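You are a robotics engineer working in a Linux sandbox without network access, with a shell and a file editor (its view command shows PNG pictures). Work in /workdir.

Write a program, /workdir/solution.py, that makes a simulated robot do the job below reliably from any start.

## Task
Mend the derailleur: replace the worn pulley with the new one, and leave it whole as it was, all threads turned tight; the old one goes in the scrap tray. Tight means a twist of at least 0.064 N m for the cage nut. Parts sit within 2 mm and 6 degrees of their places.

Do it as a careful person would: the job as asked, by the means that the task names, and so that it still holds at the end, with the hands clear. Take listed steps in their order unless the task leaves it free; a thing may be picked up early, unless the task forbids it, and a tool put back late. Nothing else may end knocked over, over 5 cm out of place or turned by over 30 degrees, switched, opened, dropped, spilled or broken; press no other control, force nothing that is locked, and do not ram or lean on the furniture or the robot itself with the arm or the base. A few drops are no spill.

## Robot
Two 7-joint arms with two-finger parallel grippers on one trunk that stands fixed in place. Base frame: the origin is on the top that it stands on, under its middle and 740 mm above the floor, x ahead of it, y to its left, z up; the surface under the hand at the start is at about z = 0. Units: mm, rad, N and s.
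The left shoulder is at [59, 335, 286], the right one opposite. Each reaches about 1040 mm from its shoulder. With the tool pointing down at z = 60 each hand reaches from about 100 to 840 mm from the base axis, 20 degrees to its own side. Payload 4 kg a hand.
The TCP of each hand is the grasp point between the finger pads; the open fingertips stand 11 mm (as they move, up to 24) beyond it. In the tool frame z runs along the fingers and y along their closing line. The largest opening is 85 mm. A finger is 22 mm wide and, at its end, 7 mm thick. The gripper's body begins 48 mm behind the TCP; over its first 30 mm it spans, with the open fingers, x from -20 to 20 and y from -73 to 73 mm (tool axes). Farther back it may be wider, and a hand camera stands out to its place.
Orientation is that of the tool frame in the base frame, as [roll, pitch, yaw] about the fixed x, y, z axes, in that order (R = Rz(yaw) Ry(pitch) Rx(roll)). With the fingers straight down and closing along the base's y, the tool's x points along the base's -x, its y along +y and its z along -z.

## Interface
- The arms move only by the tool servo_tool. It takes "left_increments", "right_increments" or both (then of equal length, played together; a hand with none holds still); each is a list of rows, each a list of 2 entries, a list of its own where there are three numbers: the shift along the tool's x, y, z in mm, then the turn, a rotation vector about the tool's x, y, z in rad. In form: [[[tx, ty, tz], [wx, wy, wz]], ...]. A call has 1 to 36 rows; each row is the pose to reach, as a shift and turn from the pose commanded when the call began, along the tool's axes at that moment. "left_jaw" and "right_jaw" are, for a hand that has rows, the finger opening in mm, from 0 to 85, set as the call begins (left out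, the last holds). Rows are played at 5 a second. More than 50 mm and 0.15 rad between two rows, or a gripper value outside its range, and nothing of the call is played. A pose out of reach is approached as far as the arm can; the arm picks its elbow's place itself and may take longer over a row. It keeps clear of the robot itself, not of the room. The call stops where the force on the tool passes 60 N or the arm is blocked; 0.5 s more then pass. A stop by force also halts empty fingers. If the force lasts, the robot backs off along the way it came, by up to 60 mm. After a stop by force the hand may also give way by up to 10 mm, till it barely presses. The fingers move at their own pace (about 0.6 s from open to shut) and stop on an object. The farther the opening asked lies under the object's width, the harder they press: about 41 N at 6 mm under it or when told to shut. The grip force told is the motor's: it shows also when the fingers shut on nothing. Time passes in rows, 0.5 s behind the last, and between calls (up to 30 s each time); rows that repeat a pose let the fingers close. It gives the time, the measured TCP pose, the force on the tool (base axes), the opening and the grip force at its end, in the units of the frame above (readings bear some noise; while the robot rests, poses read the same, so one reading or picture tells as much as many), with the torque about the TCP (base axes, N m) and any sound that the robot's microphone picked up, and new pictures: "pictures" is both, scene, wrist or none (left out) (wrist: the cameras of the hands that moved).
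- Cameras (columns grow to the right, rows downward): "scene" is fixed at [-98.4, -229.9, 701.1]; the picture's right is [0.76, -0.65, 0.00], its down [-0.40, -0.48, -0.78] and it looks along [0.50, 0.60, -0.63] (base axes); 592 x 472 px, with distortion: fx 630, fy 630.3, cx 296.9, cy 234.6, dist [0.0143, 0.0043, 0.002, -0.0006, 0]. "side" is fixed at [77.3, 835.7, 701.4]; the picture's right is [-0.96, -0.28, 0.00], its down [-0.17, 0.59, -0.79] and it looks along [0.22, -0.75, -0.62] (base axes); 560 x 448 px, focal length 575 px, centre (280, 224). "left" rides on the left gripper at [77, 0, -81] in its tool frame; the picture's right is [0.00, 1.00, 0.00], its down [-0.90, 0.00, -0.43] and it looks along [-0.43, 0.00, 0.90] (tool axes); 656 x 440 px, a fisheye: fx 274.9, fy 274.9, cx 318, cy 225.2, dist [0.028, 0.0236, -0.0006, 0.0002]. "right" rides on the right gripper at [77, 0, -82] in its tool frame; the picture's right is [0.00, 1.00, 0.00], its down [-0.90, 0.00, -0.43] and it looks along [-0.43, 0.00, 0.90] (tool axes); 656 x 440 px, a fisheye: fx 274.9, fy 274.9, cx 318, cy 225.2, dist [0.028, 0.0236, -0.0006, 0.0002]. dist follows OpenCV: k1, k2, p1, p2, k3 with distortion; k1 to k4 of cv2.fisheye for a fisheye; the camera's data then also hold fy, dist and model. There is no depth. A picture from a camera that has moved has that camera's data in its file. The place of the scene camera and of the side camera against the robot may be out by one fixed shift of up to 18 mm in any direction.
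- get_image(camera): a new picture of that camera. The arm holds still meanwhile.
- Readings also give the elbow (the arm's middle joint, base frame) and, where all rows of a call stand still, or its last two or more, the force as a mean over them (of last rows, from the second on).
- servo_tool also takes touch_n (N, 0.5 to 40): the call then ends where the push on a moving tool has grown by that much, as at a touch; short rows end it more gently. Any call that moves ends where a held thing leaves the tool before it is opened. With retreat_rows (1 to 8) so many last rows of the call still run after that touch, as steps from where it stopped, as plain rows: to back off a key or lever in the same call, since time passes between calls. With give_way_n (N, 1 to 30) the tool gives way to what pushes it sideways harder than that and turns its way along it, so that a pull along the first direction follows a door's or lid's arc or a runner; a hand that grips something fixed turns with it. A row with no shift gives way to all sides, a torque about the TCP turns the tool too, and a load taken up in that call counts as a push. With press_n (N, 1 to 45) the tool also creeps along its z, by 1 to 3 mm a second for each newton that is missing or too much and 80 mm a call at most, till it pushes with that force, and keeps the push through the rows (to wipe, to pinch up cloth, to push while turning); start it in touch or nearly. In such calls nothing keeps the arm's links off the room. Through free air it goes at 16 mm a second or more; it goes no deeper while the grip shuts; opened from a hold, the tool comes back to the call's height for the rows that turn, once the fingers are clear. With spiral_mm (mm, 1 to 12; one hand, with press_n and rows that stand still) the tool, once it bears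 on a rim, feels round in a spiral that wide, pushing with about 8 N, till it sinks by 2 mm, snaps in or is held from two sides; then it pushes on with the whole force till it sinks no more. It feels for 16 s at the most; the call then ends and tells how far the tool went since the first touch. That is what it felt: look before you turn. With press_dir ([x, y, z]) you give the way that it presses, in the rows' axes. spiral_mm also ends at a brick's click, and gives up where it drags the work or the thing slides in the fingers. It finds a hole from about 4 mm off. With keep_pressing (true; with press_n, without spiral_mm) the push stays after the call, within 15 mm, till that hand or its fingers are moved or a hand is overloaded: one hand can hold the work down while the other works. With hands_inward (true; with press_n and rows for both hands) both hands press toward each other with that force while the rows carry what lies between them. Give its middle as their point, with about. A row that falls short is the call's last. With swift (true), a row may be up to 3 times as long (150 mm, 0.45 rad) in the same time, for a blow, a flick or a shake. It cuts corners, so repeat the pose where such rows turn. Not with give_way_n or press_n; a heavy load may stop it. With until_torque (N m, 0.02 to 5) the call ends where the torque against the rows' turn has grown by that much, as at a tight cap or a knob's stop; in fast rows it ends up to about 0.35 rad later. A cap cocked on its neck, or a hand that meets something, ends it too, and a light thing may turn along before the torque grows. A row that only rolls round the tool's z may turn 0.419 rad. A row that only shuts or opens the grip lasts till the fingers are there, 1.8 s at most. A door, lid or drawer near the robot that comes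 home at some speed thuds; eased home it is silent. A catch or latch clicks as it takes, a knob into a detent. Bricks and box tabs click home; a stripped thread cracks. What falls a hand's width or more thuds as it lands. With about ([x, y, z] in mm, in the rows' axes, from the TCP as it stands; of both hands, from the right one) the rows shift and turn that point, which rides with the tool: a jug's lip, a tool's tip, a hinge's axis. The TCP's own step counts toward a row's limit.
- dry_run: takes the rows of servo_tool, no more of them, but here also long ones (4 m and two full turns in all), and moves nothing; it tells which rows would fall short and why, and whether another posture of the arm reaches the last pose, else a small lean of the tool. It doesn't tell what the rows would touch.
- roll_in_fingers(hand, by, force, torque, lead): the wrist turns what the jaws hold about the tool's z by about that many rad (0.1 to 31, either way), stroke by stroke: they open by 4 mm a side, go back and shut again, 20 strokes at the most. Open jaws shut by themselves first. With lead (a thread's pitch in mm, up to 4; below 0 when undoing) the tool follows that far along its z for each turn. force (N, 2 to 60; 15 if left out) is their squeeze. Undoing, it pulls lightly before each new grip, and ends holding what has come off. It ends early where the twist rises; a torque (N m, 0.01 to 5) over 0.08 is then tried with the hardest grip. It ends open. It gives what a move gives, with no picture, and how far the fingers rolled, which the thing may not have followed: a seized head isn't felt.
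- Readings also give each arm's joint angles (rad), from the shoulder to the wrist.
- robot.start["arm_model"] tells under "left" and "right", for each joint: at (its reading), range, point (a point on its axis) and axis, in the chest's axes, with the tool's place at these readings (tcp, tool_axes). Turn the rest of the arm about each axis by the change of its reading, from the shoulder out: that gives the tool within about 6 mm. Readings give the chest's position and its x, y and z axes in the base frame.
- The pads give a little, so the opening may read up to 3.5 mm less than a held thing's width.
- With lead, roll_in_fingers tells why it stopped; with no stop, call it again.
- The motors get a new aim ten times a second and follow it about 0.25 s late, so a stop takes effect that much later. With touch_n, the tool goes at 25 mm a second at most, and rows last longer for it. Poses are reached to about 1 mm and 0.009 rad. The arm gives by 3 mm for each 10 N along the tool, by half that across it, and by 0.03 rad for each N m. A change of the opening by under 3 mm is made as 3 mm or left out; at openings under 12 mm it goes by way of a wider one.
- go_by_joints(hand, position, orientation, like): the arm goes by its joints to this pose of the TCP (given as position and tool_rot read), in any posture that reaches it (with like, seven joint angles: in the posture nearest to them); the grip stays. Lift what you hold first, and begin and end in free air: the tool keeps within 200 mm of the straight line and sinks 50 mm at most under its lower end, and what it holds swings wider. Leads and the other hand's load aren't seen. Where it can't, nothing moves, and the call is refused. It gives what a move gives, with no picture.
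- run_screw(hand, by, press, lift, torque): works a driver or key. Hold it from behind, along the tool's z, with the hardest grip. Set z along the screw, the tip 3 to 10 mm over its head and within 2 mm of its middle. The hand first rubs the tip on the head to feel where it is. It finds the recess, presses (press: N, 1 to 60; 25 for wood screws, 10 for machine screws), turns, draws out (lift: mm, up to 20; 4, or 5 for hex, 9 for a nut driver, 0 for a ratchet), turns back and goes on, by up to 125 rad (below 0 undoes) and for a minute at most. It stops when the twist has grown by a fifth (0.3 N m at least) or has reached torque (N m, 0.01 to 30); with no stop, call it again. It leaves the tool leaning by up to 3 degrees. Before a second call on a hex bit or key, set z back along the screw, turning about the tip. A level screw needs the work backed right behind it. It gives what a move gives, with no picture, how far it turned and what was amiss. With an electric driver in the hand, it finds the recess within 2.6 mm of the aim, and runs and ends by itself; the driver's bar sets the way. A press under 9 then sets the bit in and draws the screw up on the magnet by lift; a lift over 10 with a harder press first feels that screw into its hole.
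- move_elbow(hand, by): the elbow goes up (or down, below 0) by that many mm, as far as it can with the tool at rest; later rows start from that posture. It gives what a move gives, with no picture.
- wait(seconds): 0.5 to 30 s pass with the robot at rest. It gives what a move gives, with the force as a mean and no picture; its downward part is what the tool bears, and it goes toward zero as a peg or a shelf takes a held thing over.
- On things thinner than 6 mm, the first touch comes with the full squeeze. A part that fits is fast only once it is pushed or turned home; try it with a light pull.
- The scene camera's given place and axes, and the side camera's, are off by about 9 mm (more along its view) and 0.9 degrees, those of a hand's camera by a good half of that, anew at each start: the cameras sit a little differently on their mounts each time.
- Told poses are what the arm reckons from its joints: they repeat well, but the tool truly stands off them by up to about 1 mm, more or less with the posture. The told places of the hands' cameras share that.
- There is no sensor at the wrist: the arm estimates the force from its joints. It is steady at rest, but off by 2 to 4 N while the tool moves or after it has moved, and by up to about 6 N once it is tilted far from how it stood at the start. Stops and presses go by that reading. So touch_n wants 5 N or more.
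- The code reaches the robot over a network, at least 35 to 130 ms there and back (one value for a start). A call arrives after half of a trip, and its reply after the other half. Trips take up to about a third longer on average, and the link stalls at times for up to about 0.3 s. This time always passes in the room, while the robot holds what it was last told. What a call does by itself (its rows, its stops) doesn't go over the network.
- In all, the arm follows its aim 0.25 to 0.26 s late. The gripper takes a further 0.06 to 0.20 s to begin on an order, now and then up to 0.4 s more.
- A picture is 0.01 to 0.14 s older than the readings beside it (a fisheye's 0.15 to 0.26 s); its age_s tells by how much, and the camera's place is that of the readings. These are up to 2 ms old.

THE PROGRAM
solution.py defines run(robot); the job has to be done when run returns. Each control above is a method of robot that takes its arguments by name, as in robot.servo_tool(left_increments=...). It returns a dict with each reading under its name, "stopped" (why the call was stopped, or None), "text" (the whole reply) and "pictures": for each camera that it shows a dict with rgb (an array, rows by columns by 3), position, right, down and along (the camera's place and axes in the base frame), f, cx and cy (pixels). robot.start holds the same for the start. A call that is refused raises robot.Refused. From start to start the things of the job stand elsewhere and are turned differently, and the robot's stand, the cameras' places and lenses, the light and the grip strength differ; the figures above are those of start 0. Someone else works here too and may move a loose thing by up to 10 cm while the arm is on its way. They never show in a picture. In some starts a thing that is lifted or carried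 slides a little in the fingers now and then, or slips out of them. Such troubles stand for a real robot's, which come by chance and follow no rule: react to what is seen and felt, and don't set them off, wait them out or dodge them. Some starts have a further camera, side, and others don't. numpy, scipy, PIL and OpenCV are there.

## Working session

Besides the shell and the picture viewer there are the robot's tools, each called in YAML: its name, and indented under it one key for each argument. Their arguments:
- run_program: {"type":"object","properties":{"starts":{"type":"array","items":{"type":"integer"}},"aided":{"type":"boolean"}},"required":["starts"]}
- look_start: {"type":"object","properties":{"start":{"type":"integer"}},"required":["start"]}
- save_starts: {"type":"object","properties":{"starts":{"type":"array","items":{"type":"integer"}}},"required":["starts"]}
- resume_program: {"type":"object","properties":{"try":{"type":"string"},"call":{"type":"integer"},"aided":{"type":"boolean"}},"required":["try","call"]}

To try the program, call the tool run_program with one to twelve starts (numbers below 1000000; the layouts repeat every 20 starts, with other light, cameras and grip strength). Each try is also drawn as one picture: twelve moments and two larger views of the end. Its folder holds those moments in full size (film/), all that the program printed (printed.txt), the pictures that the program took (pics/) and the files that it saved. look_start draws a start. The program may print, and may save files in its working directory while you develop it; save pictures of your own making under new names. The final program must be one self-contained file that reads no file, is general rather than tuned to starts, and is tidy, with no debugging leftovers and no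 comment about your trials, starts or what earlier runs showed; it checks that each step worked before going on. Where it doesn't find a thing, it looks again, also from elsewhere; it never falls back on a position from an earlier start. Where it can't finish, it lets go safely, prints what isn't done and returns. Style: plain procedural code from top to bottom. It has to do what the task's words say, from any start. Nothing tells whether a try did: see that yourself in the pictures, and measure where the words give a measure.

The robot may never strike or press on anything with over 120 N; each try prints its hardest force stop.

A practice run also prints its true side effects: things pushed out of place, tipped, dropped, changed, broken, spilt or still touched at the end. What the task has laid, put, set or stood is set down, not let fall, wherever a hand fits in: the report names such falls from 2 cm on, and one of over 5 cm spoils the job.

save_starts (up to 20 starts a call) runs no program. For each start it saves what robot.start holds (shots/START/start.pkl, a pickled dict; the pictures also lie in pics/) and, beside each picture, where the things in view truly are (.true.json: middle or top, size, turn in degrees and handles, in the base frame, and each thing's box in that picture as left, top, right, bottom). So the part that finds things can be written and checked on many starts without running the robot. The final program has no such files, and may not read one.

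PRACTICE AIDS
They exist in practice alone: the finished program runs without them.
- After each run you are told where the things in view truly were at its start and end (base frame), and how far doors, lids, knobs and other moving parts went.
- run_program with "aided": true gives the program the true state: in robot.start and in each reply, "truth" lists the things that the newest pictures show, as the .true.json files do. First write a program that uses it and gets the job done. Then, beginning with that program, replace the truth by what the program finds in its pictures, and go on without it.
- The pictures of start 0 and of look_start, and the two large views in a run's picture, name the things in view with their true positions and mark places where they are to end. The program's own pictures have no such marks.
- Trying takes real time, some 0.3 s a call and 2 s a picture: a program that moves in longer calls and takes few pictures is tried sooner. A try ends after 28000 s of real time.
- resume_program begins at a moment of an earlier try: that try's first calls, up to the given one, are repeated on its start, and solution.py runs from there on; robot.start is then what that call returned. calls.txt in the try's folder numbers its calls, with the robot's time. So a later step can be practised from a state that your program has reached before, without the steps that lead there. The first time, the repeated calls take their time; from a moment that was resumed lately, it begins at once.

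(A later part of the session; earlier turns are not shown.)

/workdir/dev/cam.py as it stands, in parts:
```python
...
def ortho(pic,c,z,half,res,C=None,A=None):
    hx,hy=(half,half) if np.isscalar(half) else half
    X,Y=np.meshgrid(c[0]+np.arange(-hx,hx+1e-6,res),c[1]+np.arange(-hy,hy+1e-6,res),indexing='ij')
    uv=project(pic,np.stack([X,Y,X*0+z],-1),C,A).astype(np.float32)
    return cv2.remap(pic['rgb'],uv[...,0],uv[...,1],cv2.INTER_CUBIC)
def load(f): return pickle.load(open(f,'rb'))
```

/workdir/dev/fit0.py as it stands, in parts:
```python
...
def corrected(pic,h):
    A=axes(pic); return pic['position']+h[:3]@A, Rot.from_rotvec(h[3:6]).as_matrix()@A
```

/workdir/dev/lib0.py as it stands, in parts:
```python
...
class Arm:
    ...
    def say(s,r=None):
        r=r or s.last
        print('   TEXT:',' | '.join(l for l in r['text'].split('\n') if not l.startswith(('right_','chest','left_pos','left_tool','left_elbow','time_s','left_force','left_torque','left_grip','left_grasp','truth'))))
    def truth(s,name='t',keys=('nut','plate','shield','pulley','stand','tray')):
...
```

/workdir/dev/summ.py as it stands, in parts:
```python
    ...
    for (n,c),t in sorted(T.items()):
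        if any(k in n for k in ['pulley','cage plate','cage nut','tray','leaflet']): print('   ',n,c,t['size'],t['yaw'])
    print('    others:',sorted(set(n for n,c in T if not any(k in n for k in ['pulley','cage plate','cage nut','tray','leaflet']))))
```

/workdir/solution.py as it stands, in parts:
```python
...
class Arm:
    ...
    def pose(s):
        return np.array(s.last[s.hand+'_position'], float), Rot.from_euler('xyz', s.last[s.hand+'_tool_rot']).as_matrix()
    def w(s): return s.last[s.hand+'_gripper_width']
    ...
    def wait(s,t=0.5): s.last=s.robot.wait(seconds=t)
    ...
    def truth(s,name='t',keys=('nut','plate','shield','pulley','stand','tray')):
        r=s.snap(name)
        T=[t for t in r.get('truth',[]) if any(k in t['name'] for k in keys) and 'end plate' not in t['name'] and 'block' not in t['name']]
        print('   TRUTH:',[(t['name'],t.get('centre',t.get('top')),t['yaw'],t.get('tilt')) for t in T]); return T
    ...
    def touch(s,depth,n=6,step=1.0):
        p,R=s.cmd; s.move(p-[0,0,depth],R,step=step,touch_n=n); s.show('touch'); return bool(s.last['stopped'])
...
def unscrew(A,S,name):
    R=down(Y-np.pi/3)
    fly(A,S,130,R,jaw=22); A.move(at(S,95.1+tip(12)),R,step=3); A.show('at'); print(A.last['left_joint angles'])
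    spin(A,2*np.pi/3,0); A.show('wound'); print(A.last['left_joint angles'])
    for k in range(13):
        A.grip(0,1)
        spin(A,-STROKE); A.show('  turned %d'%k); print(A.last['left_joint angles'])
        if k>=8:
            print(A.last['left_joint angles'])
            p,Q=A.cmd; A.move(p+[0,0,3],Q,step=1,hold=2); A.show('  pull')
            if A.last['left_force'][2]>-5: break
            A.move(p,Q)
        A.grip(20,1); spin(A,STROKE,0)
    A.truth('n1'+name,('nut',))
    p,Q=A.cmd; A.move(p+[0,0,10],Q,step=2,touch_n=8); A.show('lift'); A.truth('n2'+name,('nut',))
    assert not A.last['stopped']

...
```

View /workdir/dev/o1.png

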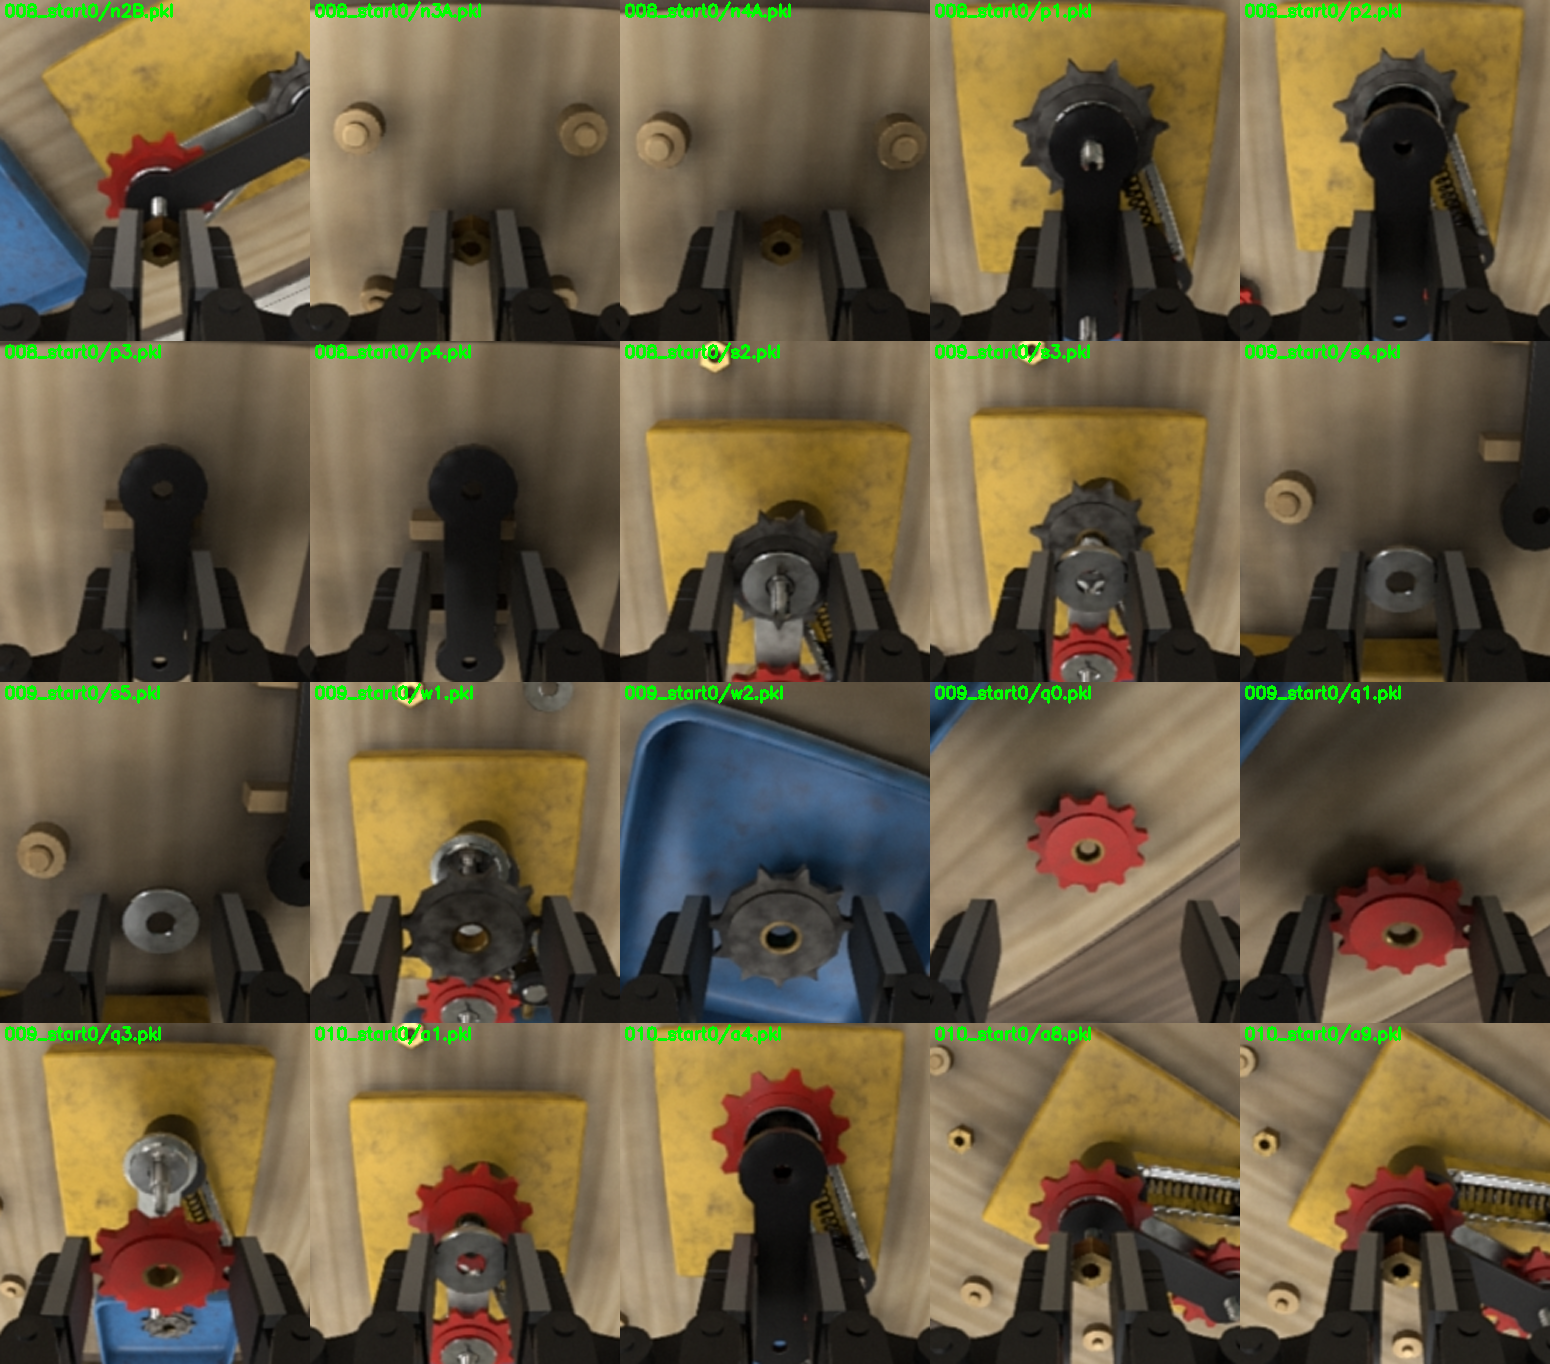

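```bash
cd /workdir; cat > dev/t1.py <<'E'
import sys; sys.path.insert(0,'dev')
from fit0 import *
import glob
h=np.load('dev/h0.npy')
ims=[]
for f in ('runs/012_start0/d2.pkl',):
    pic=load(f)['pic']; C,A=corrected(pic,h)
    im=ortho(pic,(314,300),9.5,(200,260),1.0,C,A)
    L=np.log(im.astype(np.float32)+8)
    g=L.mean(2)
    s=ndi.gaussian_filter(g,1.0)
    e=np.hypot(ndi.gaussian_filter(g,1.3,order=(1,0)),ndi.gaussian_filter(g,1.3,order=(0,1)))
    ch=ndi.gaussian_filter(L-g[...,None],(1.5,1.5,0))
    ref=np.median(ch[120:280,340:460].reshape(-1,3),0)
    dc=np.linalg.norm(ch-ref,axis=2)
    print(np.percentile(e[120:280,340:460],[50,75,90,95,99]),np.percentile(dc[120:280,340:460],[50,75,90,95,99]))
    ims+=[im[:,:,::-1],cv2.cvtColor(np.clip(e*4000,0,255).astype(np.uint8),cv2.COLOR_GRAY2BGR),cv2.cvtColor(np.clip(dc*1500,0,255).astype(np.uint8),cv2.COLOR_GRAY2BGR)]
cv2.imwrite('dev/o1.png',np.hstack(ims))
# start pictures
ims=[]
for s in range(20):
    st=load(f'shots/{s}/start.pkl'); pic=st['pictures']['left']
    im=ortho(pic,(400,250),29,(300,500),3.0)
    ims.append(im[:,:,::-1])
cv2.imwrite('dev/o2.png',np.vstack([np.hstack(ims[i:i+4]) for i in range(0,20,4)]))
E
python3 dev/t1.py
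```

```text
[0.01515825 0.02253184 0.03188496 0.0476139  0.13958876] [0.01291455 0.02234938 0.03497293 0.06226282 0.11198355]
```

View /workdir/dev/o1.png

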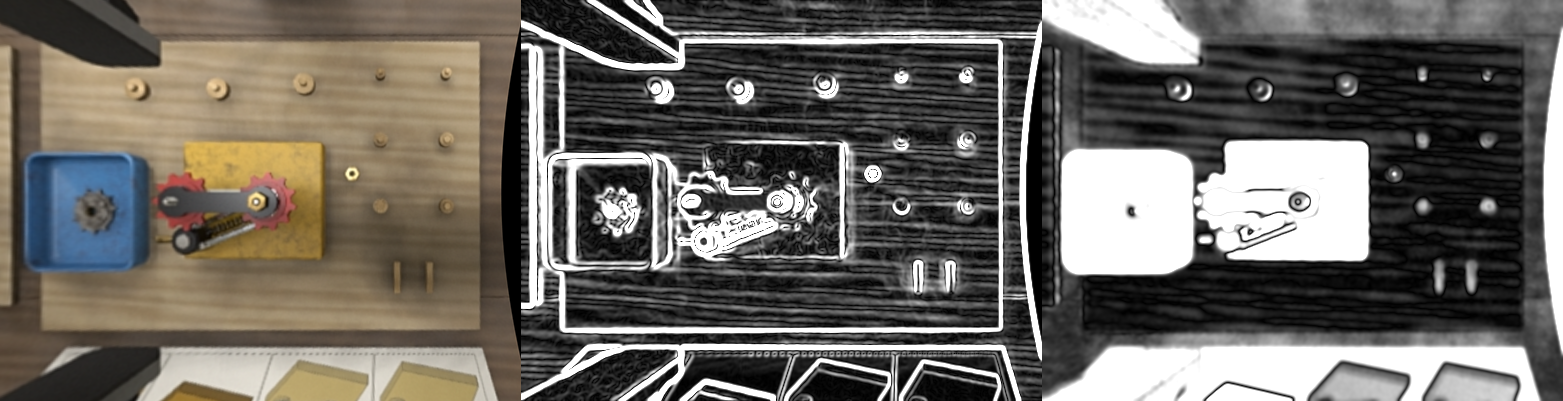

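View /workdir/dev/o2.png

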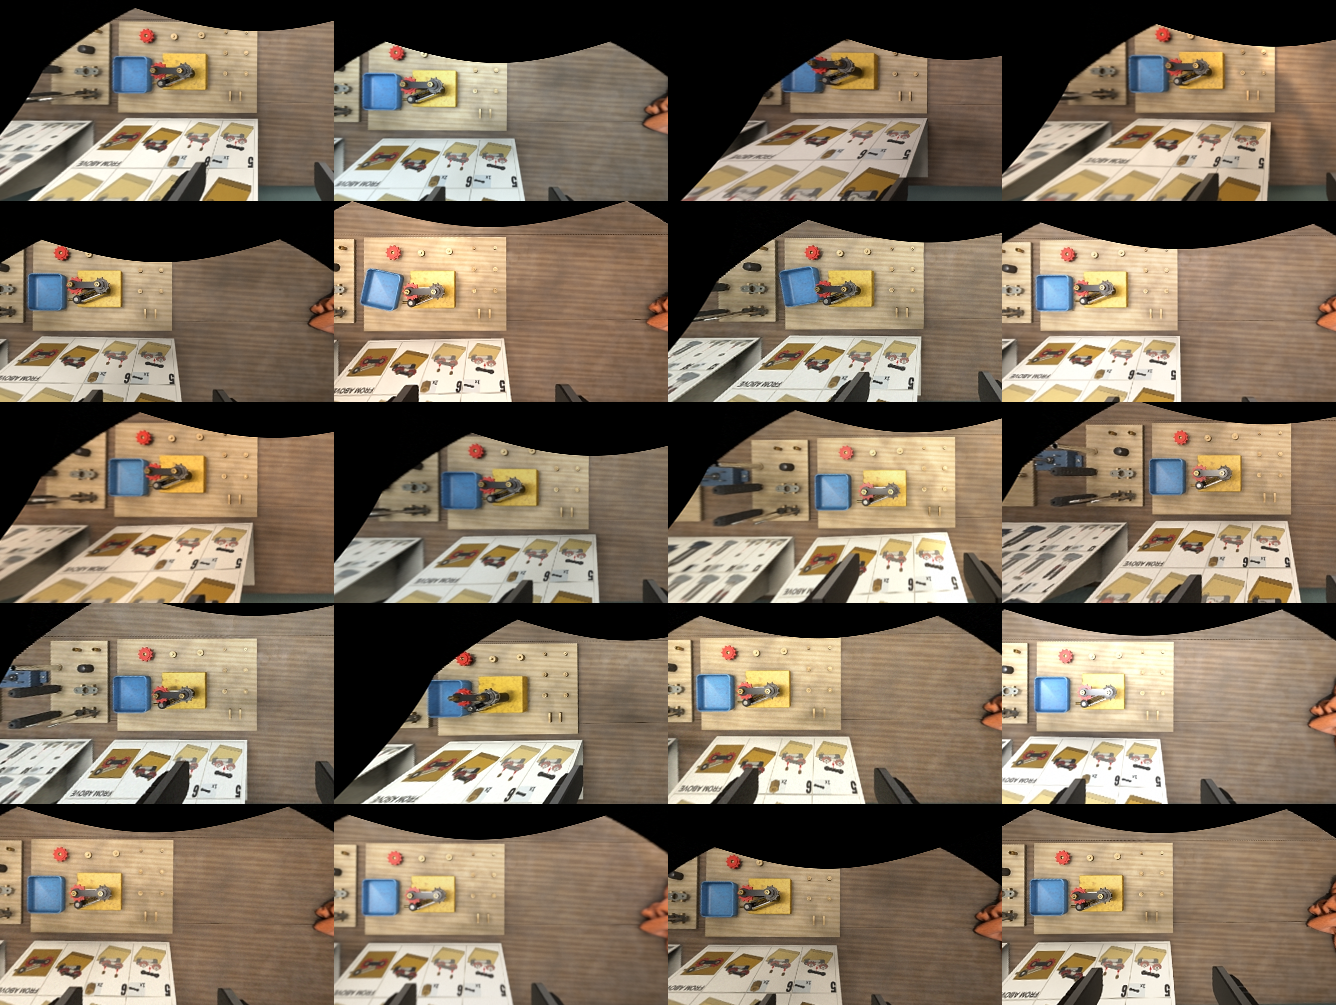

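```bash
cd /workdir; cat > dev/main.py <<'E'
"""Replace the worn pulley of the derailleur, with the left arm and its hand camera.

Lengths are in mm and angles in rad. A part's place is the middle of its underside.
"""
from types import SimpleNamespace

import cv2
import numpy as np
from scipy import ndimage
from scipy.optimize import least_squares
from scipy.spatial.transform import Rotation
#DBGHEAD

# Sizes of the work. Levels count from the top of the outer cage plate.
PLATE_OVER_TABLE = 93.6
STAND_LEVEL, BOARD_LEVEL, STUD_LEVEL = -64.6, -84.1, 9.0
STAND_HALF, TRAY_HALF = (64.5, 54.5), (55.0, 50.0)
TRAY_RIM, TRAY_FLOOR = 25.0, 4.0
STUD_OFFSET = 32.0
THREAD_LENGTH, THREAD_PITCH = 5.0, 0.8

# How the arm works.
TRAVEL_LEVEL, SURVEY_LEVEL, SEARCH_HEIGHT = 52.0, 165.0, 320.0
CAMERA = np.array([77.0, 0.0, -81.0])
WRIST_BEHIND_TCP, NEAREST_WRIST = 310.0, 256.0
TIP_GAP = 0.9
TOUCH = 6.0
STROKE = 4 * np.pi / 3
TIGHT = 0.15


class Failed(Exception):
    """A step that could not be done."""


class Lost(Exception):
    """The held part has left the fingers."""


# ---------------------------------------------------------------- geometry

def at(xy, z):
    return np.array([xy[0], xy[1], z], float)


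def turned(points, angle):
    """Points of the plane, turned about the origin."""
    c, s = np.cos(angle), np.sin(angle)
    return np.asarray(points, float) @ np.array([[c, s], [-s, c]])


def nearest(angle, period, wanted):
    """The angle, changed by whole periods so that it lies nearest to the wanted one."""
    return angle + period * np.round((wanted - angle) / period)


def down(yaw, lean=0.0):
    """Tool axes with the fingers down, leaning about their closing line."""
    return Rotation.from_euler("ZY", [yaw, -lean]).as_matrix() @ np.diag([-1.0, 1.0, -1.0])


def tip_length(opening):
    """How far the fingertips stand beyond the TCP."""
    return np.sqrt(57.5 ** 2 - (opening / 2 - 5.5) ** 2) - 33.8


def ring(radius, x=0.0):
    """An outline holds one row for each edge point: x, y and the edge's normal."""
    angles = np.linspace(0, 2 * np.pi, max(16, int(2 * np.pi * radius)), endpoint=False)
    normals = np.c_[np.cos(angles), np.sin(angles)]
    return np.c_[normals * radius + [x, 0], normals]


def edge(a, b, step=1.0):
    a, b = np.array(a, float), np.array(b, float)
    length = np.linalg.norm(b - a)
    count = max(1, round(length / step))
    points = a + np.outer((np.arange(count) + 0.5) / count, b - a)
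    return np.c_[points, np.tile(turned((b - a) / length, -np.pi / 2), (count, 1))]


def rectangle(half, corner):
    x, y = half
    return np.vstack([edge((s * (x - corner), s * y), (-s * (x - corner), s * y), 2.0) for s in (1, -1)]
                     + [edge((s * x, -s * (y - corner)), (s * x, s * (y - corner)), 2.0) for s in (1, -1)])


def turned_outline(outline, angle):
    return np.c_[turned(outline[:, :2], angle), turned(outline[:, 2:], angle)]


def repeated(outline, count):
    return np.vstack([turned_outline(outline, 2 * np.pi * k / count) for k in range(count)])


def describe_parts():
    """Each outline lies so that the fingers close along its y; that repeats with the period."""
    def part(name, outline, period, thick, width, seat, half):
        return SimpleNamespace(name=name, outline=outline, period=period, thick=thick, width=width,
                               seat=seat, half=half, stud=None, place=None, turn=0.0)

    nut = np.vstack([repeated(edge((2.9, 6), (-2.9, 6)), 6), ring(2.8)])
    end = ring(11.9, STUD_OFFSET)
    plate = repeated(np.vstack([end[end[:, 0] > 24], edge((22, 7.8), (-22, 7.8))]), 2)
    tooth = np.vstack([edge((2.7, 18.6), (1.3, 22.0)), edge((1, 22.3), (-1, 22.3)),
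                       edge((-1.3, 22.0), (-2.7, 18.6)), edge((-3.4, 17.9), (-6.8, 16.9))])
    hub = np.vstack([ring(15.6), ring(6.1), ring(4.3)])
    return SimpleNamespace(
        nuts=[part(name + " cage nut", nut, np.pi / 3, 9.0, 12.0, 0.0, 7.0) for name in ("first", "second")],
        plate=part("cage plate", plate, np.pi, 4.0, 15.8, -4.0, 44.0),
        shield=part("dust shield", np.vstack([ring(11.8), ring(4.3)]), None, 3.6, 23.0, -8.0, 12.0),
        worn=part("worn pulley", hub, None, 8.0, 44.0, -16.0, 23.0),
        new=part("new pulley", np.vstack([repeated(tooth, 11), hub]), np.pi / 11, 8.0, 43.7, -16.0, 23.0))


# ---------------------------------------------------------------- pictures

def view_of(picture, mount):
    """A hand picture with its camera's pose, put right by the mount's shift and turn."""
    axes = np.array([picture["right"], picture["down"], picture["along"]], float)
    return SimpleNamespace(picture=picture, eye=picture["position"] + mount[:3] @ axes,
                           axes=Rotation.from_rotvec(mount[3:]).as_matrix() @ axes)


def project(view, points):
    lens = view.picture
    q = (points - view.eye) @ view.axes.T
    radius = np.hypot(q[..., 0], q[..., 1]) + 1e-9
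    angle = np.arctan2(radius, q[..., 2])
    scale = angle * np.polyval([*lens["dist"][3::-1], 1.0], angle ** 2) / radius
    return np.stack([lens["cx"] + lens["f"] * scale * q[..., 0], lens["cy"] + lens["fy"] * scale * q[..., 1]], -1)


def top_view(view, middle, half, grain):
    """The picture laid on the level plane through middle; rows run along x, columns along y."""
    steps = np.arange(-half, half + grain / 2, grain)
    x, y = np.meshgrid(steps, steps, indexing="ij")
    pixels = project(view, middle + np.stack([x, y, 0 * x], -1)).astype(np.float32)
    return cv2.remap(view.picture["rgb"], pixels[..., 0], pixels[..., 1], cv2.INTER_CUBIC).astype(np.float32)


def match(view, outline, guess, search, turns=(0.0,), grain=0.25):
    """Fit an outline to the edges on the level plane through guess. The score runs from 0 to 1."""
    half = np.ceil(np.hypot(outline[:, 0], outline[:, 1]).max() + search + 10 * grain)
    image = np.sqrt(top_view(view, guess, half, grain) + 4)
    gx, gy = (ndimage.gaussian_filter(image, (1.2, 1.2, 0), order=order) / grain for order in ((1, 0, 0), (0, 1, 0)))
    tensor = [(gx * gx).sum(2), (gx * gy).sum(2), (gy * gy).sum(2)]

    def across(xx, xy, yy, nx, ny):
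        return np.sqrt(np.maximum(xx * nx * nx + 2 * xy * nx * ny + yy * ny * ny, 0))

    strengths = [across(*tensor, np.cos(a), np.sin(a)) for a in np.arange(16) * np.pi / 16]
    votes = [np.maximum(strengths[k] - strengths[k - 8], 0) for k in range(16)]
    votes = [vote / (vote + 1) for vote in votes]
    reach, score = int(search / grain), -1.0
    for angle in turns:
        points = turned_outline(outline, angle)
        cells = np.round((points[:, :2] + half) / grain).astype(int)
        ways = np.round(np.arctan2(points[:, 3], points[:, 2]) * 16 / np.pi).astype(int) % 16
        total = sum(votes[k][i - reach:i + reach + 1, j - reach:j + reach + 1] for (i, j), k in zip(cells, ways))
        if total.max() / len(points) > score:
            score, turn = total.max() / len(points), angle
            shift = (np.array(np.unravel_index(total.argmax(), total.shape)) - reach) * grain

    offsets = np.arange(-4, 4.1, 0.5) * grain
    for _ in range(4):
        points = turned_outline(outline, turn)
        xy, normals = points[:, :2], points[:, 2:]
        cells = (xy[:, None] + shift + normals[:, None] * offsets[:, None] + half) / grain
        profile = across(*(ndimage.map_coordinates(t, [cells[..., 0], cells[..., 1]], order=1) for t in tensor),
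                         normals[:, :1], normals[:, 1:])
        peak = np.clip(profile.argmax(1), 1, len(offsets) - 2)
        before, top, after = (profile[np.arange(len(points)), peak + k] for k in (-1, 0, 1))
        good = (top >= before) & (top >= after)
        gaps = offsets[peak] + good * 0.25 * grain * (before - after) / np.minimum(before - 2 * top + after, -1e-6)
        slopes = np.c_[normals, xy[:, 0] * normals[:, 1] - xy[:, 1] * normals[:, 0]]
        step = np.zeros(3)
        for _ in range(5):
            weights = good * top / (top + 1) / (1 + ((gaps - slopes @ step) / grain) ** 2)
            step = np.linalg.solve((slopes.T * weights) @ slopes + 1e-3 * np.eye(3), slopes.T @ (weights * gaps))
        shift, turn = shift + step[:2], turn + step[2]
    dbg_fit(image, (turned(outline[:, :2], turn) + shift + half) / grain, score, guess + at(shift, 0), turn) #DBG
    return SimpleNamespace(place=guess + at(shift, 0), turn=turn, score=score)


def turns_of(part):
    """The turns at which a part's outline has to be tried."""
    if part.period is None:
        return [0.0]
    whole = 2 * part.period if part.period < 0.5 else part.period
    return np.linspace(0, whole, int(whole * part.half / 0.5), endpoint=False)


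def yellowness(image):
    r, g, b = np.moveaxis(image, -1, 0)
    return (np.minimum(r, g) - b - np.abs(r - g) / 2) / (r + g + 30)


def redness(image):
    r, g, b = np.moveaxis(image, -1, 0)
    return (r - np.maximum(g, b)) / (r + g + 30)


def blueness(image):
    r, g, b = np.moveaxis(image, -1, 0)
    return (b - r) / (r + b + 30)


def patches(view, colour, least, middle, half, area):
    """The middles of the patches of one colour that cover about this area, the largest first."""
    mask = ndimage.gaussian_filter(colour(top_view(view, middle, half, 2.0)), 1.0) > least
    count, _, stats, centres = cv2.connectedComponentsWithStats(mask.astype(np.uint8))
    found = [k for k in range(1, count) if 0.25 * area < 4 * stats[k, 4] < 1.8 * area]
    found.sort(key=lambda k: -stats[k, 4])
    return [middle + at(2 * centres[k][::-1] - half, 0) for k in found[:10]]


def best_rectangle(view, colour, least, middle, half, size, corner):
    """The coloured rectangle of this size that fits the picture best, or None."""
    fits = [match(view, rectangle(size, corner), guess, 35, np.arange(0, np.pi, 0.03), 1.5)
            for guess in patches(view, colour, least, middle, half, 4 * size[0] * size[1])]
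    return max(fits, key=lambda fit: fit.score, default=None)


def crossing(view_a, a, view_b, b):
    """Where the two cameras' lines of sight through a and b meet, and by how much they miss."""
    rays = np.array([a - view_a.eye, view_b.eye - b]).T
    along = np.linalg.lstsq(rays, view_b.eye - view_a.eye, rcond=None)[0]
    near_a, near_b = view_a.eye + along[0] * rays[:, 0], view_b.eye - along[1] * rays[:, 1]
    return (near_a + near_b) / 2, np.linalg.norm(near_a - near_b)


# ---------------------------------------------------------------- the arm

def measured(job, hand="left"):
    return (np.array(job.reading[hand + "_position"], float),
            Rotation.from_euler("xyz", job.reading[hand + "_tool_rot"]).as_matrix())


def opening(job):
    return job.reading["left_gripper_width"]


def easy_yaw(job, xy):
    """The yaw at which the wrist is in the middle of its range: the camera faces away from the shoulder."""
    return np.arctan2(xy[1] - job.shoulder[1], xy[0] - job.shoulder[0]) - np.pi


def yaw_and_lean(job):
    yaw = np.arctan2(-job.R[0, 1], job.R[1, 1])
    return nearest(yaw, 2 * np.pi, easy_yaw(job, job.p)), np.arcsin(-job.R[2, 0])


def reachable(job, p, R):
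    return NEAREST_WRIST < np.linalg.norm(p - WRIST_BEHIND_TCP * R[:, 2] - job.shoulder) < 720


def note(job, reading):
    """Keep a reading, and notice when a held part has gone."""
    job.reading = reading
    dbg_reading(job) #DBG
    if job.held and opening(job) < job.held.part.width / 2:
        job.held = None
        job.p, job.R = measured(job)
        raise Lost()


def servo(job, rows, jaw=None, **options):
    """Play rows and keep track of the commanded pose. Gives the reason of a stop, or None."""
    if jaw is not None:
        options["left_jaw"] = float(jaw)
    rows = [[[float(v) for v in half] for half in row] for row in rows]
    reading = job.robot.servo_tool(left_increments=rows, **options)
    job.p, job.R = job.p + job.R @ rows[-1][0], job.R @ Rotation.from_rotvec(rows[-1][1]).as_matrix()
    note(job, reading)
    if reading["stopped"] or "press_n" in options or "out of reach" in reading["text"]:
        job.p, job.R = measured(job)
    return reading["stopped"]


def move(job, p, yaw=None, lean=None, step=30.0, **options):
    """Go along a straight line. Gives the reason of a stop, or None."""
    start, (yaw0, lean0) = job.p, yaw_and_lean(job)
    yaw, lean = yaw0 if yaw is None else yaw, lean0 if lean is None else lean
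    count = int(max(np.linalg.norm(p - start) / step, np.hypot(yaw - yaw0, lean - lean0) / 0.13)) + 1
    for shares in np.array_split(np.arange(1, count + 1) / count, (count + 21) // 22):
        rows = [[job.R.T @ (start + t * (p - start) - job.p),
                 Rotation.from_matrix(job.R.T @ down(yaw0 + t * (yaw - yaw0), lean0 + t * (lean - lean0))).as_rotvec()]
                for t in shares]
        stopped = servo(job, rows, **options)
        if stopped:
            return stopped
    return None


def feel(job, z, step=1.0, force=TOUCH):
    """Go up or down to a height, but stop at a touch. Tells whether there was one."""
    return bool(move(job, at(job.p, z), step=step, touch_n=force))


def set_jaw(job, jaw):
    servo(job, [[[0, 0, 0], [0, 0, 0]]], jaw)


def fly(job, p, yaw, lean=0.0, jaw=None):
    """Rise clear of the work and go to a pose at least that high."""
    p = at(p, max(p[2], job.level + TRAVEL_LEVEL))
    if job.p[2] < job.level + TRAVEL_LEVEL - 2 and move(job, at(job.p, job.level + TRAVEL_LEVEL), step=20):
        raise Failed("the hand was stopped while rising")
    if move(job, p, yaw, lean, jaw=jaw):
        raise Failed("the hand was stopped on its way")
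    job.p, job.R = p, down(yaw, lean)
    note(job, job.robot.go_by_joints(hand="left", position=p.tolist(), like=list(job.reading["left_joint angles"]),
                                     orientation=Rotation.from_matrix(job.R).as_euler("xyz").tolist()))


def look(job):
    """A picture from the hand, once it has come to rest."""
    for _ in range(6):
        p, R = measured(job)
        note(job, job.robot.wait(seconds=0.5))
        if np.linalg.norm(measured(job)[0] - p) < 0.15 and np.abs(measured(job)[1] - R).max() < 0.0015:
            break
    reply = job.robot.get_image(camera="left")
    dbg_picture(job, reply) #DBG
    return view_of(reply["pictures"]["left"], job.mount)


def look_at(job, target, yaw, height=None, jaw=None):
    """Look at a point from above, leaning the tool only where the arm is short of room."""
    height = height or job.level + TRAVEL_LEVEL
    for lean in np.arange(0, 0.61, 0.05):
        R = down(yaw, lean)
        sight = R @ [-0.17, 0.0, 1.0]
        p = target - R @ CAMERA
        p = p + sight * (height - p[2]) / sight[2]
        if reachable(job, p, R):
            fly(job, p, yaw, lean, jaw)
            return look(job)
    return None


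def rest_right_arm(job):
    """Take the idle hand to its own side, above everything on the table."""
    p, R = measured(job, "right")
    shift = R.T @ (np.array([330.0, min(p[1], -400.0), 400.0]) - p)
    count = int(np.linalg.norm(shift) / 35) + 1
    note(job, job.robot.servo_tool(right_increments=[[(shift * k / count).tolist(), [0, 0, 0]]
                                                     for k in range(1, count + 1)]))


# ---------------------------------------------------------------- finding the work

def stud_place(job, stud, level):
    """A point on the upright through a point of the stand."""
    return at(job.stand.place[:2] + turned(stud, job.stand.turn), job.level + level)


def find_stand(job):
    """Find the yellow stand from high up; it has to show at the same place from two viewpoints."""
    table = np.array([400.0, 200.0, job.level + STAND_LEVEL])
    view = view_of(job.robot.start["pictures"]["left"], job.mount)
    yaw = -np.pi / 2
    for spot in ((340, 300), (340, 0), (340, 550), (500, 150), (500, 450), None):
        first = best_rectangle(view, yellowness, 0.15, table, 520, STAND_HALF, 4)
        if first and first.score > 0.2:
            view = look_at(job, first.place, yaw, SEARCH_HEIGHT, jaw=85)
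            second = view and best_rectangle(view, yellowness, 0.15, first.place, 120, STAND_HALF, 4)
            if second and second.score > 0.25 and np.linalg.norm(second.place - first.place) < 25:
                second.turn = nearest(second.turn, np.pi, easy_yaw(job, second.place) + 0.55 * np.pi)
                job.stand = second
                return
        if spot:
            fly(job, at(spot, SEARCH_HEIGHT), yaw, jaw=85)
            view = look(job)
    raise Failed("the derailleur's stand was not found")


def sight_nuts(job, view):
    """The tops of both nuts in a picture, or None."""
    stand = match(view, rectangle(STAND_HALF, 4), job.stand.place, 20, job.stand.turn + np.arange(-0.08, 0.09, 0.02), 1.0)
    nut = job.parts.nuts[0]
    fits = [match(view, nut.outline, at(stand.place[:2] + turned([x, 0], stand.turn), job.level + STUD_LEVEL), 5,
                  turns_of(nut)) for x in (-STUD_OFFSET, STUD_OFFSET)]
    spacing = np.linalg.norm(fits[0].place - fits[1].place) / (2 * STUD_OFFSET)
    return [fit.place for fit in fits] if min(fit.score for fit in fits) > 0.3 and abs(spacing - 1) < 0.1 else None


def calibrate(job):
    """Learn the height of the plate, how the camera sits on the hand and where the studs are."""
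    middle, yaw = at(job.stand.place, job.level + STUD_LEVEL), job.stand.turn
    round_about = np.sign(easy_yaw(job, middle) - yaw) * np.pi / 2
    sightings = []
    for aside, higher, quarter in ((40, 40, 0), (0, 0, 2), (0, 0, 1), (-40, 0, 0), (0, 0, 0)):
        view = look_at(job, middle + at(turned([0, aside], yaw), 0), yaw + quarter * round_about,
                       job.level + TRAVEL_LEVEL + higher)
        tops = view and sight_nuts(job, view)
        if tops:
            sightings.append((view.picture, project(view, np.array(tops)), quarter))
            guess = np.array(tops)[:, :2]
    if len(sightings) < 4:
        raise Failed("the cage nuts were not seen")

    fly(job, at(guess.mean(0), 0), yaw, jaw=0)
    expected = job.level + tip_length(0)
    if feel(job, expected + 6, step=4) or not feel(job, expected - 6):
        raise Failed("the cage plate was not felt between the nuts")
    job.level = measured(job)[0][2] - tip_length(0)

    def misfit(values):
        tops = np.c_[values[6:].reshape(2, 2), np.full(2, job.level + STUD_LEVEL)]
        errors = [(project(view_of(picture, values[:6]), tops) - pixels).ravel() for picture, pixels, _ in sightings]
        return np.concatenate(errors + [values[:3] / 15, values[3:6] / 0.03])

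    solved = least_squares(misfit, np.r_[np.zeros(6), guess.ravel()], loss="soft_l1", f_scale=0.5,
                           x_scale=[1, 1, 1, 0.005, 0.005, 0.005, 1, 1, 1, 1])
    dbg("calibrated", job.level, solved.x.round(4), solved.fun.round(1)) #DBG
    if np.median(np.abs(solved.fun)) > 1.0:
        raise Failed("the camera's pictures of the nuts do not agree")
    job.mount = solved.x[:6]

    view = sight_stand(job, jaw=85)
    studs = turned(solved.x[6:].reshape(2, 2) - job.stand.place[:2], -job.stand.turn)
    reds = [hub_redness(view, stud_place(job, stud, job.parts.worn.seat + job.parts.worn.thick)) for stud in studs]
    dbg("studs", studs, reds) #DBG
    if abs(reds[0] - reds[1]) < 0.06:
        raise Failed("the worn pulley could not be told from the good one")
    parts, studs = job.parts, studs[np.argsort(reds)]
    parts.worn.stud = parts.new.stud = parts.shield.stud = parts.nuts[0].stud = studs[0]
    parts.nuts[1].stud, parts.plate.stud = studs[1], studs.mean(0)


def hub_redness(view, top):
    """How red a pulley is in the band that shows round its shield."""
    steps = np.arange(-18, 18.1, 0.5)
    radius = np.hypot(*np.meshgrid(steps, steps))
    return np.median(redness(top_view(view, top, 18, 0.5))[(radius > 13.5) & (radius < 17.5)])


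def sight_stand(job, jaw=None):
    """Measure the loose stand anew, always from the same side. Gives the picture."""
    outline = rectangle(STAND_HALF, 4)
    for _ in range(4):
        before = job.stand
        view = look_at(job, at(before.place, job.level - 12), before.turn, jaw=jaw)
        if view is None:
            break
        rough = match(view, outline, at(before.place, job.level + STAND_LEVEL), 12,
                      before.turn + np.arange(-0.1, 0.11, 0.02), 1.0)
        fine = match(view, outline, rough.place, 1.5, [rough.turn], 0.5)
        if fine.score < 0.3:
            find_stand(job)
            job.stand.turn = nearest(job.stand.turn, np.pi, before.turn)
            continue
        job.stand = fine
        if np.linalg.norm(fine.place[:2] - before.place[:2]) < 4:
            return view
    raise Failed("the stand could not be measured")


def surveys(job):
    """Pictures of the board from one viewpoint after another."""
    for spot in ((-40, 0), (130, 0), (-160, 0), (60, -90), (60, 40), (-60, -90)):
        view = look_at(job, stud_place(job, spot, BOARD_LEVEL), job.stand.turn, job.level + SURVEY_LEVEL)
        if view:
            yield view


def map_board(job, view):
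    """Mark, in mm cells along the base's axes, where the board round the stand is bare."""
    middle = at(job.stand.place, job.level + BOARD_LEVEL)
    image = np.log(top_view(view, middle, 260, 1.0) + 8)
    grey = image.mean(2)
    gx, gy = (ndimage.gaussian_filter(grey, 1.3, order=order) for order in ((1, 0), (0, 1)))
    xx, xy, yy = (ndimage.gaussian_filter(v, 2.0) for v in (gx * gx, gx * gy, gy * gy))
    cornered = np.sqrt(np.maximum((xx + yy) / 2 - np.hypot((xx - yy) / 2, xy), 0))
    tint = ndimage.gaussian_filter(image - grey[..., None], (1.5, 1.5, 0))
    x, y = np.indices(grey.shape) - 260
    near = (np.hypot(x, y) > 90) & (np.hypot(x, y) < 125)
    off_colour = np.linalg.norm(tint - np.median(tint[near], 0), axis=2)
    bare = (cornered < 3.5 * np.median(cornered[near])) & (np.hypot(gx, gy) < 0.07) & (off_colour < 0.1)
    labels = ndimage.label(ndimage.binary_opening(bare, iterations=3))[0]
    board = labels == np.bincount(labels[near & (labels > 0)], minlength=1).argmax()
    job.board = SimpleNamespace(corner=middle[:2] - 260, bare=board & (labels > 0))
    dbg_image("board", np.hstack([np.exp(image), np.exp(image) * (0.3 + 0.7 * job.board.bare[..., None])])) #DBG


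def find_tray(job):
    rim = job.level + BOARD_LEVEL + TRAY_RIM
    for view in surveys(job):
        tray = best_rectangle(view, blueness, 0.12, at(job.stand.place, rim), 340, TRAY_HALF, 12)
        if tray and tray.score > 0.3:
            job.tray = tray
            return
    raise Failed("the scrap tray was not found")


def find_new_pulley(job):
    part = job.parts.new
    middle = at(job.stand.place, job.level + BOARD_LEVEL + 12)
    for view in surveys(job):
        on_cage = [at(stud_place(job, nut.stud, 0), job.level - 10) for nut in job.parts.nuts]
        guesses = [guess for guess in patches(view, redness, 0.15, middle, 300, 1200)
                   if np.linalg.norm(project(view, guess) - project(view, np.array(on_cage)), axis=1).min() > 25]
        fits = [match(view, part.outline, guess, 8, turns_of(part), 0.5) for guess in guesses]
        best = max(fits, key=lambda fit: fit.score, default=None)
        if best and best.score > 0.25:
            part.place, part.turn = best.place - [0, 0, part.thick], best.turn
            return
    raise Failed("the new pulley was not found")


def clearance(job, p, R, jaw, tray=True):
    """How far the hand at this pose stays from the derailleur, its stand and the tray."""
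    blocks = [((-11, 11), jaw / 2 + 8, tip_length(jaw)), ((-13, 13), jaw / 2 + 22, -8), ((-20, 20), 73, -48),
              ((45, 100), 24, -62)]
    hand = p + np.array([[x, y, z] for xs, side, z in blocks for x in np.linspace(*xs, 3)
                         for y in np.linspace(-side, side, 5)]) @ R.T
    boxes = [(job.stand, STAND_HALF, job.level + STAND_LEVEL), (job.stand, (58, 46), job.level + STUD_LEVEL)]
    if tray and job.tray:
        boxes.append((job.tray, TRAY_HALF, job.tray.place[2]))
    return min(np.maximum((np.abs(turned(hand[:, :2] - box.place[:2], -box.turn)) - half).max(1), hand[:, 2] - top).min()
               for box, half, top in boxes)


def footprint(part, yaw, margin):
    """The cells that a part and the open fingers cover."""
    cells = turned(np.moveaxis(np.indices((121, 121)) - 60, 0, -1), -yaw)
    x, y = np.abs(cells[..., 0]) - margin, np.abs(cells[..., 1]) - margin
    return ((x < part.half) & (y < max(12, part.width / 2)) | (x < 11) & (y < part.width / 2 + 12)).astype(np.uint8)


def free_spot(job, part, lean):
    """A bare spot of the board, near the stand, where the hand has room. It counts as taken from then on."""
    z = job.level + BOARD_LEVEL
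    for margin in (8, 5, 2):
        for yaw in job.stand.turn + np.array([0, -np.pi / 2, -np.pi / 4]):
            shape = footprint(part, yaw, margin)
            cells = np.argwhere(cv2.erode(job.board.bare.astype(np.uint8), shape, borderValue=0)[::2, ::2]) * 2
            away = np.linalg.norm(cells + job.board.corner - job.stand.place[:2], axis=1)
            for cell in cells[np.argsort(away)]:
                place, R = at(cell + job.board.corner, z), down(yaw, lean)
                p = place - R[:, 2] * (tip_length(part.width) + TIP_GAP)
                if reachable(job, p, R) and clearance(job, p, R, part.width + 12) > 12:
                    taken = np.zeros(job.board.bare.shape, np.uint8)
                    taken[tuple(cell)] = 1
                    job.board.bare &= cv2.dilate(taken, footprint(part, yaw, 0)) == 0
                    return place, nearest(yaw, 2 * np.pi, easy_yaw(job, place))
    raise Failed("there is no free spot for the " + part.name)


# ---------------------------------------------------------------- handling the parts

def wide(part):
    """The opening with which the fingers go round a part."""
    return part.width + 9


def grip_point(part, place, R):
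    """The TCP with the fingertips just above a part's underside."""
    return place + [0, 0, TIP_GAP] - R[:, 2] * tip_length(part.width)


def descend(job, z, slow=5.0):
    """Go down to a height, the last of the way slowly. Tells whether a touch came first."""
    return (job.p[2] > z + slow + 1 and feel(job, z + slow, step=4)) or feel(job, z)


def grip(job, part, place):
    """Shut the fingers on a part and note how it sits in them. Tells whether they hold it."""
    set_jaw(job, 0)
    if abs(opening(job) - part.width) > 2:
        set_jaw(job, wide(part))
        return False
    p, R = measured(job)
    offset = R.T @ (place - p)
    view = look(job)
    turns = [yaw_and_lean(job)[0]] if part.period is None or part.period > 0.5 else turns_of(part)
    seen = match(view, part.outline, place + [0, 0, part.thick], 2, turns)
    job.held = SimpleNamespace(part=part, offset=offset * [1, 0, 1], lean=yaw_and_lean(job)[1], view=view, seen=seen)
    dbg("gripped", part.name, offset.round(2), "seen", (seen.place - place).round(2), seen.score) #DBG
    return True


def slide_in_fingers(job, view):
    """How far the held part seems to have moved since it was gripped."""
    held = job.held
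    same_pose = SimpleNamespace(picture=view.picture, eye=held.view.eye, axes=held.view.axes)
    now = match(same_pose, held.part.outline, held.seen.place, 6, [held.seen.turn])
    dbg("in hand", held.part.name, (now.place - held.seen.place).round(2), now.score, held.seen.score) #DBG
    return np.linalg.norm(now.place - held.seen.place)


def release(job):
    part, job.held = job.held.part, None
    set_jaw(job, wide(part))
    feel(job, job.p[2] + 12, step=4, force=10)


def carry(job, place, yaw):
    """Bring the held part over a place. Gives the TCP's height with the part down on it."""
    p = place - down(yaw, job.held.lean) @ job.held.offset
    fly(job, p, yaw, job.held.lean)
    return p[2]


def park(job):
    """Set the held part down on the bare board."""
    part = job.held.part
    for _ in range(4):
        place, yaw = free_spot(job, part, job.held.lean)
        z = carry(job, place, yaw)
        slide_in_fingers(job, look(job)) #DBG
        move(job, at(job.p, z + 36), step=20)
        touched = descend(job, z - 3, slow=7)
        p, R = measured(job)
        dbg("park", part.name, place, p[2] - z) #DBG
        if touched and abs(p[2] - z) < 3:
            part.place, part.turn = p + R @ job.held.offset, yaw
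            release(job)
            return
    raise Failed("the " + part.name + " could not be set down")


def choose_grip(job, part):
    """The yaw and the least lean at which the hand reaches a loose part and stays clear."""
    easy = easy_yaw(job, part.place)
    period = part.period or np.pi / 12
    yaws = nearest(part.turn, period, easy) + period * np.arange(-24, 25)
    yaws = sorted(yaws[np.abs(yaws - easy) < 2.7], key=lambda yaw: abs(yaw - job.stand.turn))
    for lean in np.arange(0, 0.61, 0.05):
        for yaw in yaws:
            R = down(yaw, lean)
            p = grip_point(part, part.place, R)
            if reachable(job, p, R) and clearance(job, p, R, wide(part)) > 6:
                return yaw, lean
    raise Failed("the hand cannot get at the " + part.name)


def pick_up(job, part):
    """Take a loose part, seen from two viewpoints just before."""
    board = job.level + BOARD_LEVEL
    for _ in range(5):
        yaw, lean = choose_grip(job, part)
        top = part.place + [0, 0, part.thick]
        above = look_at(job, top, yaw, jaw=wide(part) + 20)
        first = above and match(above, part.outline, top, 12, turns_of(part))
        if not first or first.score < 0.25:
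            search_for(job, part)
            continue
        part.place, part.turn = first.place - [0, 0, part.thick], first.turn
        yaw, lean = choose_grip(job, part)
        R = down(yaw, lean)
        p = grip_point(part, part.place, R)
        fly(job, p, yaw, lean)
        move(job, p + [0, 0, 42], step=20)
        close = look(job)
        second = match(close, part.outline, first.place, 6, [first.turn])
        top, miss = crossing(above, first.place, close, second.place)
        dbg("crossing", part.name, first.place.round(2), top.round(2), miss, first.score, second.score) #DBG
        if second.score < 0.25 or miss > 1.5:
            continue
        on_board = abs(top[2] - part.thick - board) < 3
        z = board if on_board else top[2] - part.thick
        place = at(above.eye + (first.place - above.eye) * (z + part.thick - above.eye[2]) / (first.place[2] - above.eye[2]), z)
        p = grip_point(part, place, R)
        move(job, at(p, job.p[2]), jaw=wide(part))
        if on_board:
            if not descend(job, p[2] - 4 + 11 * np.sin(lean), slow=7) or job.p[2] > p[2] + 2 + 11 * np.sin(lean):
                continue
            place[2] = measured(job)[0][2] + R[2, 2] * tip_length(wide(part)) - 11 * np.sin(lean)
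            move(job, job.p + [0, 0, TIP_GAP + tip_length(part.width) - tip_length(wide(part))])
        elif descend(job, p[2]):
            continue
        if grip(job, part, place):
            feel(job, job.p[2] + 12, step=3, force=10)
            return
    raise Failed("the " + part.name + " could not be picked up")


def search_for(job, part):
    if part is job.parts.new:
        return find_new_pulley(job)
    raise Failed("the " + part.name + " is not where it was")


def take_off(job, part):
    """Lift the plate, the shield or a pulley off its stud."""
    for _ in range(3):
        sight_stand(job, jaw=wide(part))
        place, yaw = stud_place(job, part.stud, part.seat), job.stand.turn
        p = grip_point(part, place, down(yaw))
        fly(job, p, yaw)
        if part is job.parts.shield:
            if not descend(job, p[2] - 3.5, slow=7) or job.p[2] > p[2] + 1:
                continue
            move(job, job.p + [0, 0, TIP_GAP])
        elif descend(job, p[2]):
            continue
        if not grip(job, part, place):
            continue
        if not feel(job, p[2] + STUD_LEVEL - part.seat + 3, force=10):
            return
        move(job, p, step=2)
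        release(job)
    raise Failed("the " + part.name + " did not come off")


def put_on(job, part):
    """Lower a loose part onto its stud, down to its seat; a nut stops at its thread and stays in the fingers."""
    is_nut = part in job.parts.nuts
    rest = part.seat + THREAD_LENGTH * is_nut
    for attempt in range(5):
        if not job.held:
            pick_up(job, part)
        slide_in_fingers(job, sight_stand(job))
        place = stud_place(job, part.stud, rest)
        yaw = easy_yaw(job, place) + STROKE / 2 if is_nut else job.stand.turn
        z = carry(job, place, yaw)
        touched = feel(job, z + STUD_LEVEL - rest + 3, step=4) or feel(job, z - 2.5)
        dbg("put on", part.name, touched, measured(job)[0][2] - z) #DBG
        if touched and measured(job)[0][2] - z < 1.5:
            return
    raise Failed("the " + part.name + " did not go onto its stud")


def spin(job, by, pitch=0.0, **options):
    """Roll the tool about its own axis; above 0 screws down, and the tool follows the thread."""
    count = int(np.ceil(abs(by) / 0.41889))
    return servo(job, [[[0, 0, pitch * angle / (2 * np.pi)], [0, 0, angle]]
                       for angle in by * np.arange(1, count + 1) / count], **options)


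def unscrew(job, nut):
    """Turn a nut off, stroke by stroke, until it can be lifted."""
    view = sight_stand(job, jaw=wide(nut))
    seen = match(view, nut.outline, stud_place(job, nut.stud, STUD_LEVEL), 2, turns_of(nut))
    if seen.score < 0.3:
        raise Failed("the " + nut.name + " was not seen on its stud")
    place = stud_place(job, nut.stud, nut.seat)
    yaw = nearest(seen.turn, nut.period, easy_yaw(job, place) - STROKE / 2)
    p = grip_point(nut, place, down(yaw)) + [0, 0, 0.4]
    fly(job, p, yaw)
    if descend(job, p[2]):
        raise Failed("the fingers did not get round the " + nut.name)
    needed = int(np.ceil(THREAD_LENGTH / THREAD_PITCH * 2 * np.pi / STROKE))
    for stroke in range(1, 2 * needed):
        set_jaw(job, 0)
        if abs(opening(job) - nut.width) > 2.5 or spin(job, -STROKE, THREAD_PITCH):
            raise Failed("the " + nut.name + " could not be turned")
        if stroke >= needed:
            low = job.p
            grip(job, nut, at(measured(job)[0], job.level + THREAD_LENGTH + 0.3))
            if not feel(job, low[2] + 8, force=8):
                return
            move(job, low, step=2)
            job.held = None
        set_jaw(job, wide(nut))
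        spin(job, STROKE)
    raise Failed("the " + nut.name + " did not come off")


def screw_down(job, nut):
    """Run the held nut down its thread, then tighten it by torque."""
    job.held = None
    for _ in range(int(THREAD_LENGTH / THREAD_PITCH * 2 * np.pi / STROKE) - 1):
        set_jaw(job, 0)
        if spin(job, STROKE, THREAD_PITCH, until_torque=TIGHT):
            raise Failed("the " + nut.name + " jams on its thread")
        set_jaw(job, wide(nut))
        spin(job, -STROKE)
    for _ in range(5):
        note(job, job.robot.roll_in_fingers(hand="left", by=10, lead=THREAD_PITCH, torque=TIGHT, force=20))
        job.p, job.R = measured(job)
        if "torque asked" in (job.reading["stopped"] or ""):
            feel(job, job.p[2] + 14, step=4, force=10)
            return
    raise Failed("the " + nut.name + " did not come tight")


def scrap(job):
    """Set the held pulley down in the middle of the tray."""
    part = job.held.part
    for _ in range(4):
        view = look_at(job, job.tray.place, job.stand.turn, job.level + TRAVEL_LEVEL + 30)
        tray = view and match(view, rectangle(TRAY_HALF, 12), job.tray.place, 12,
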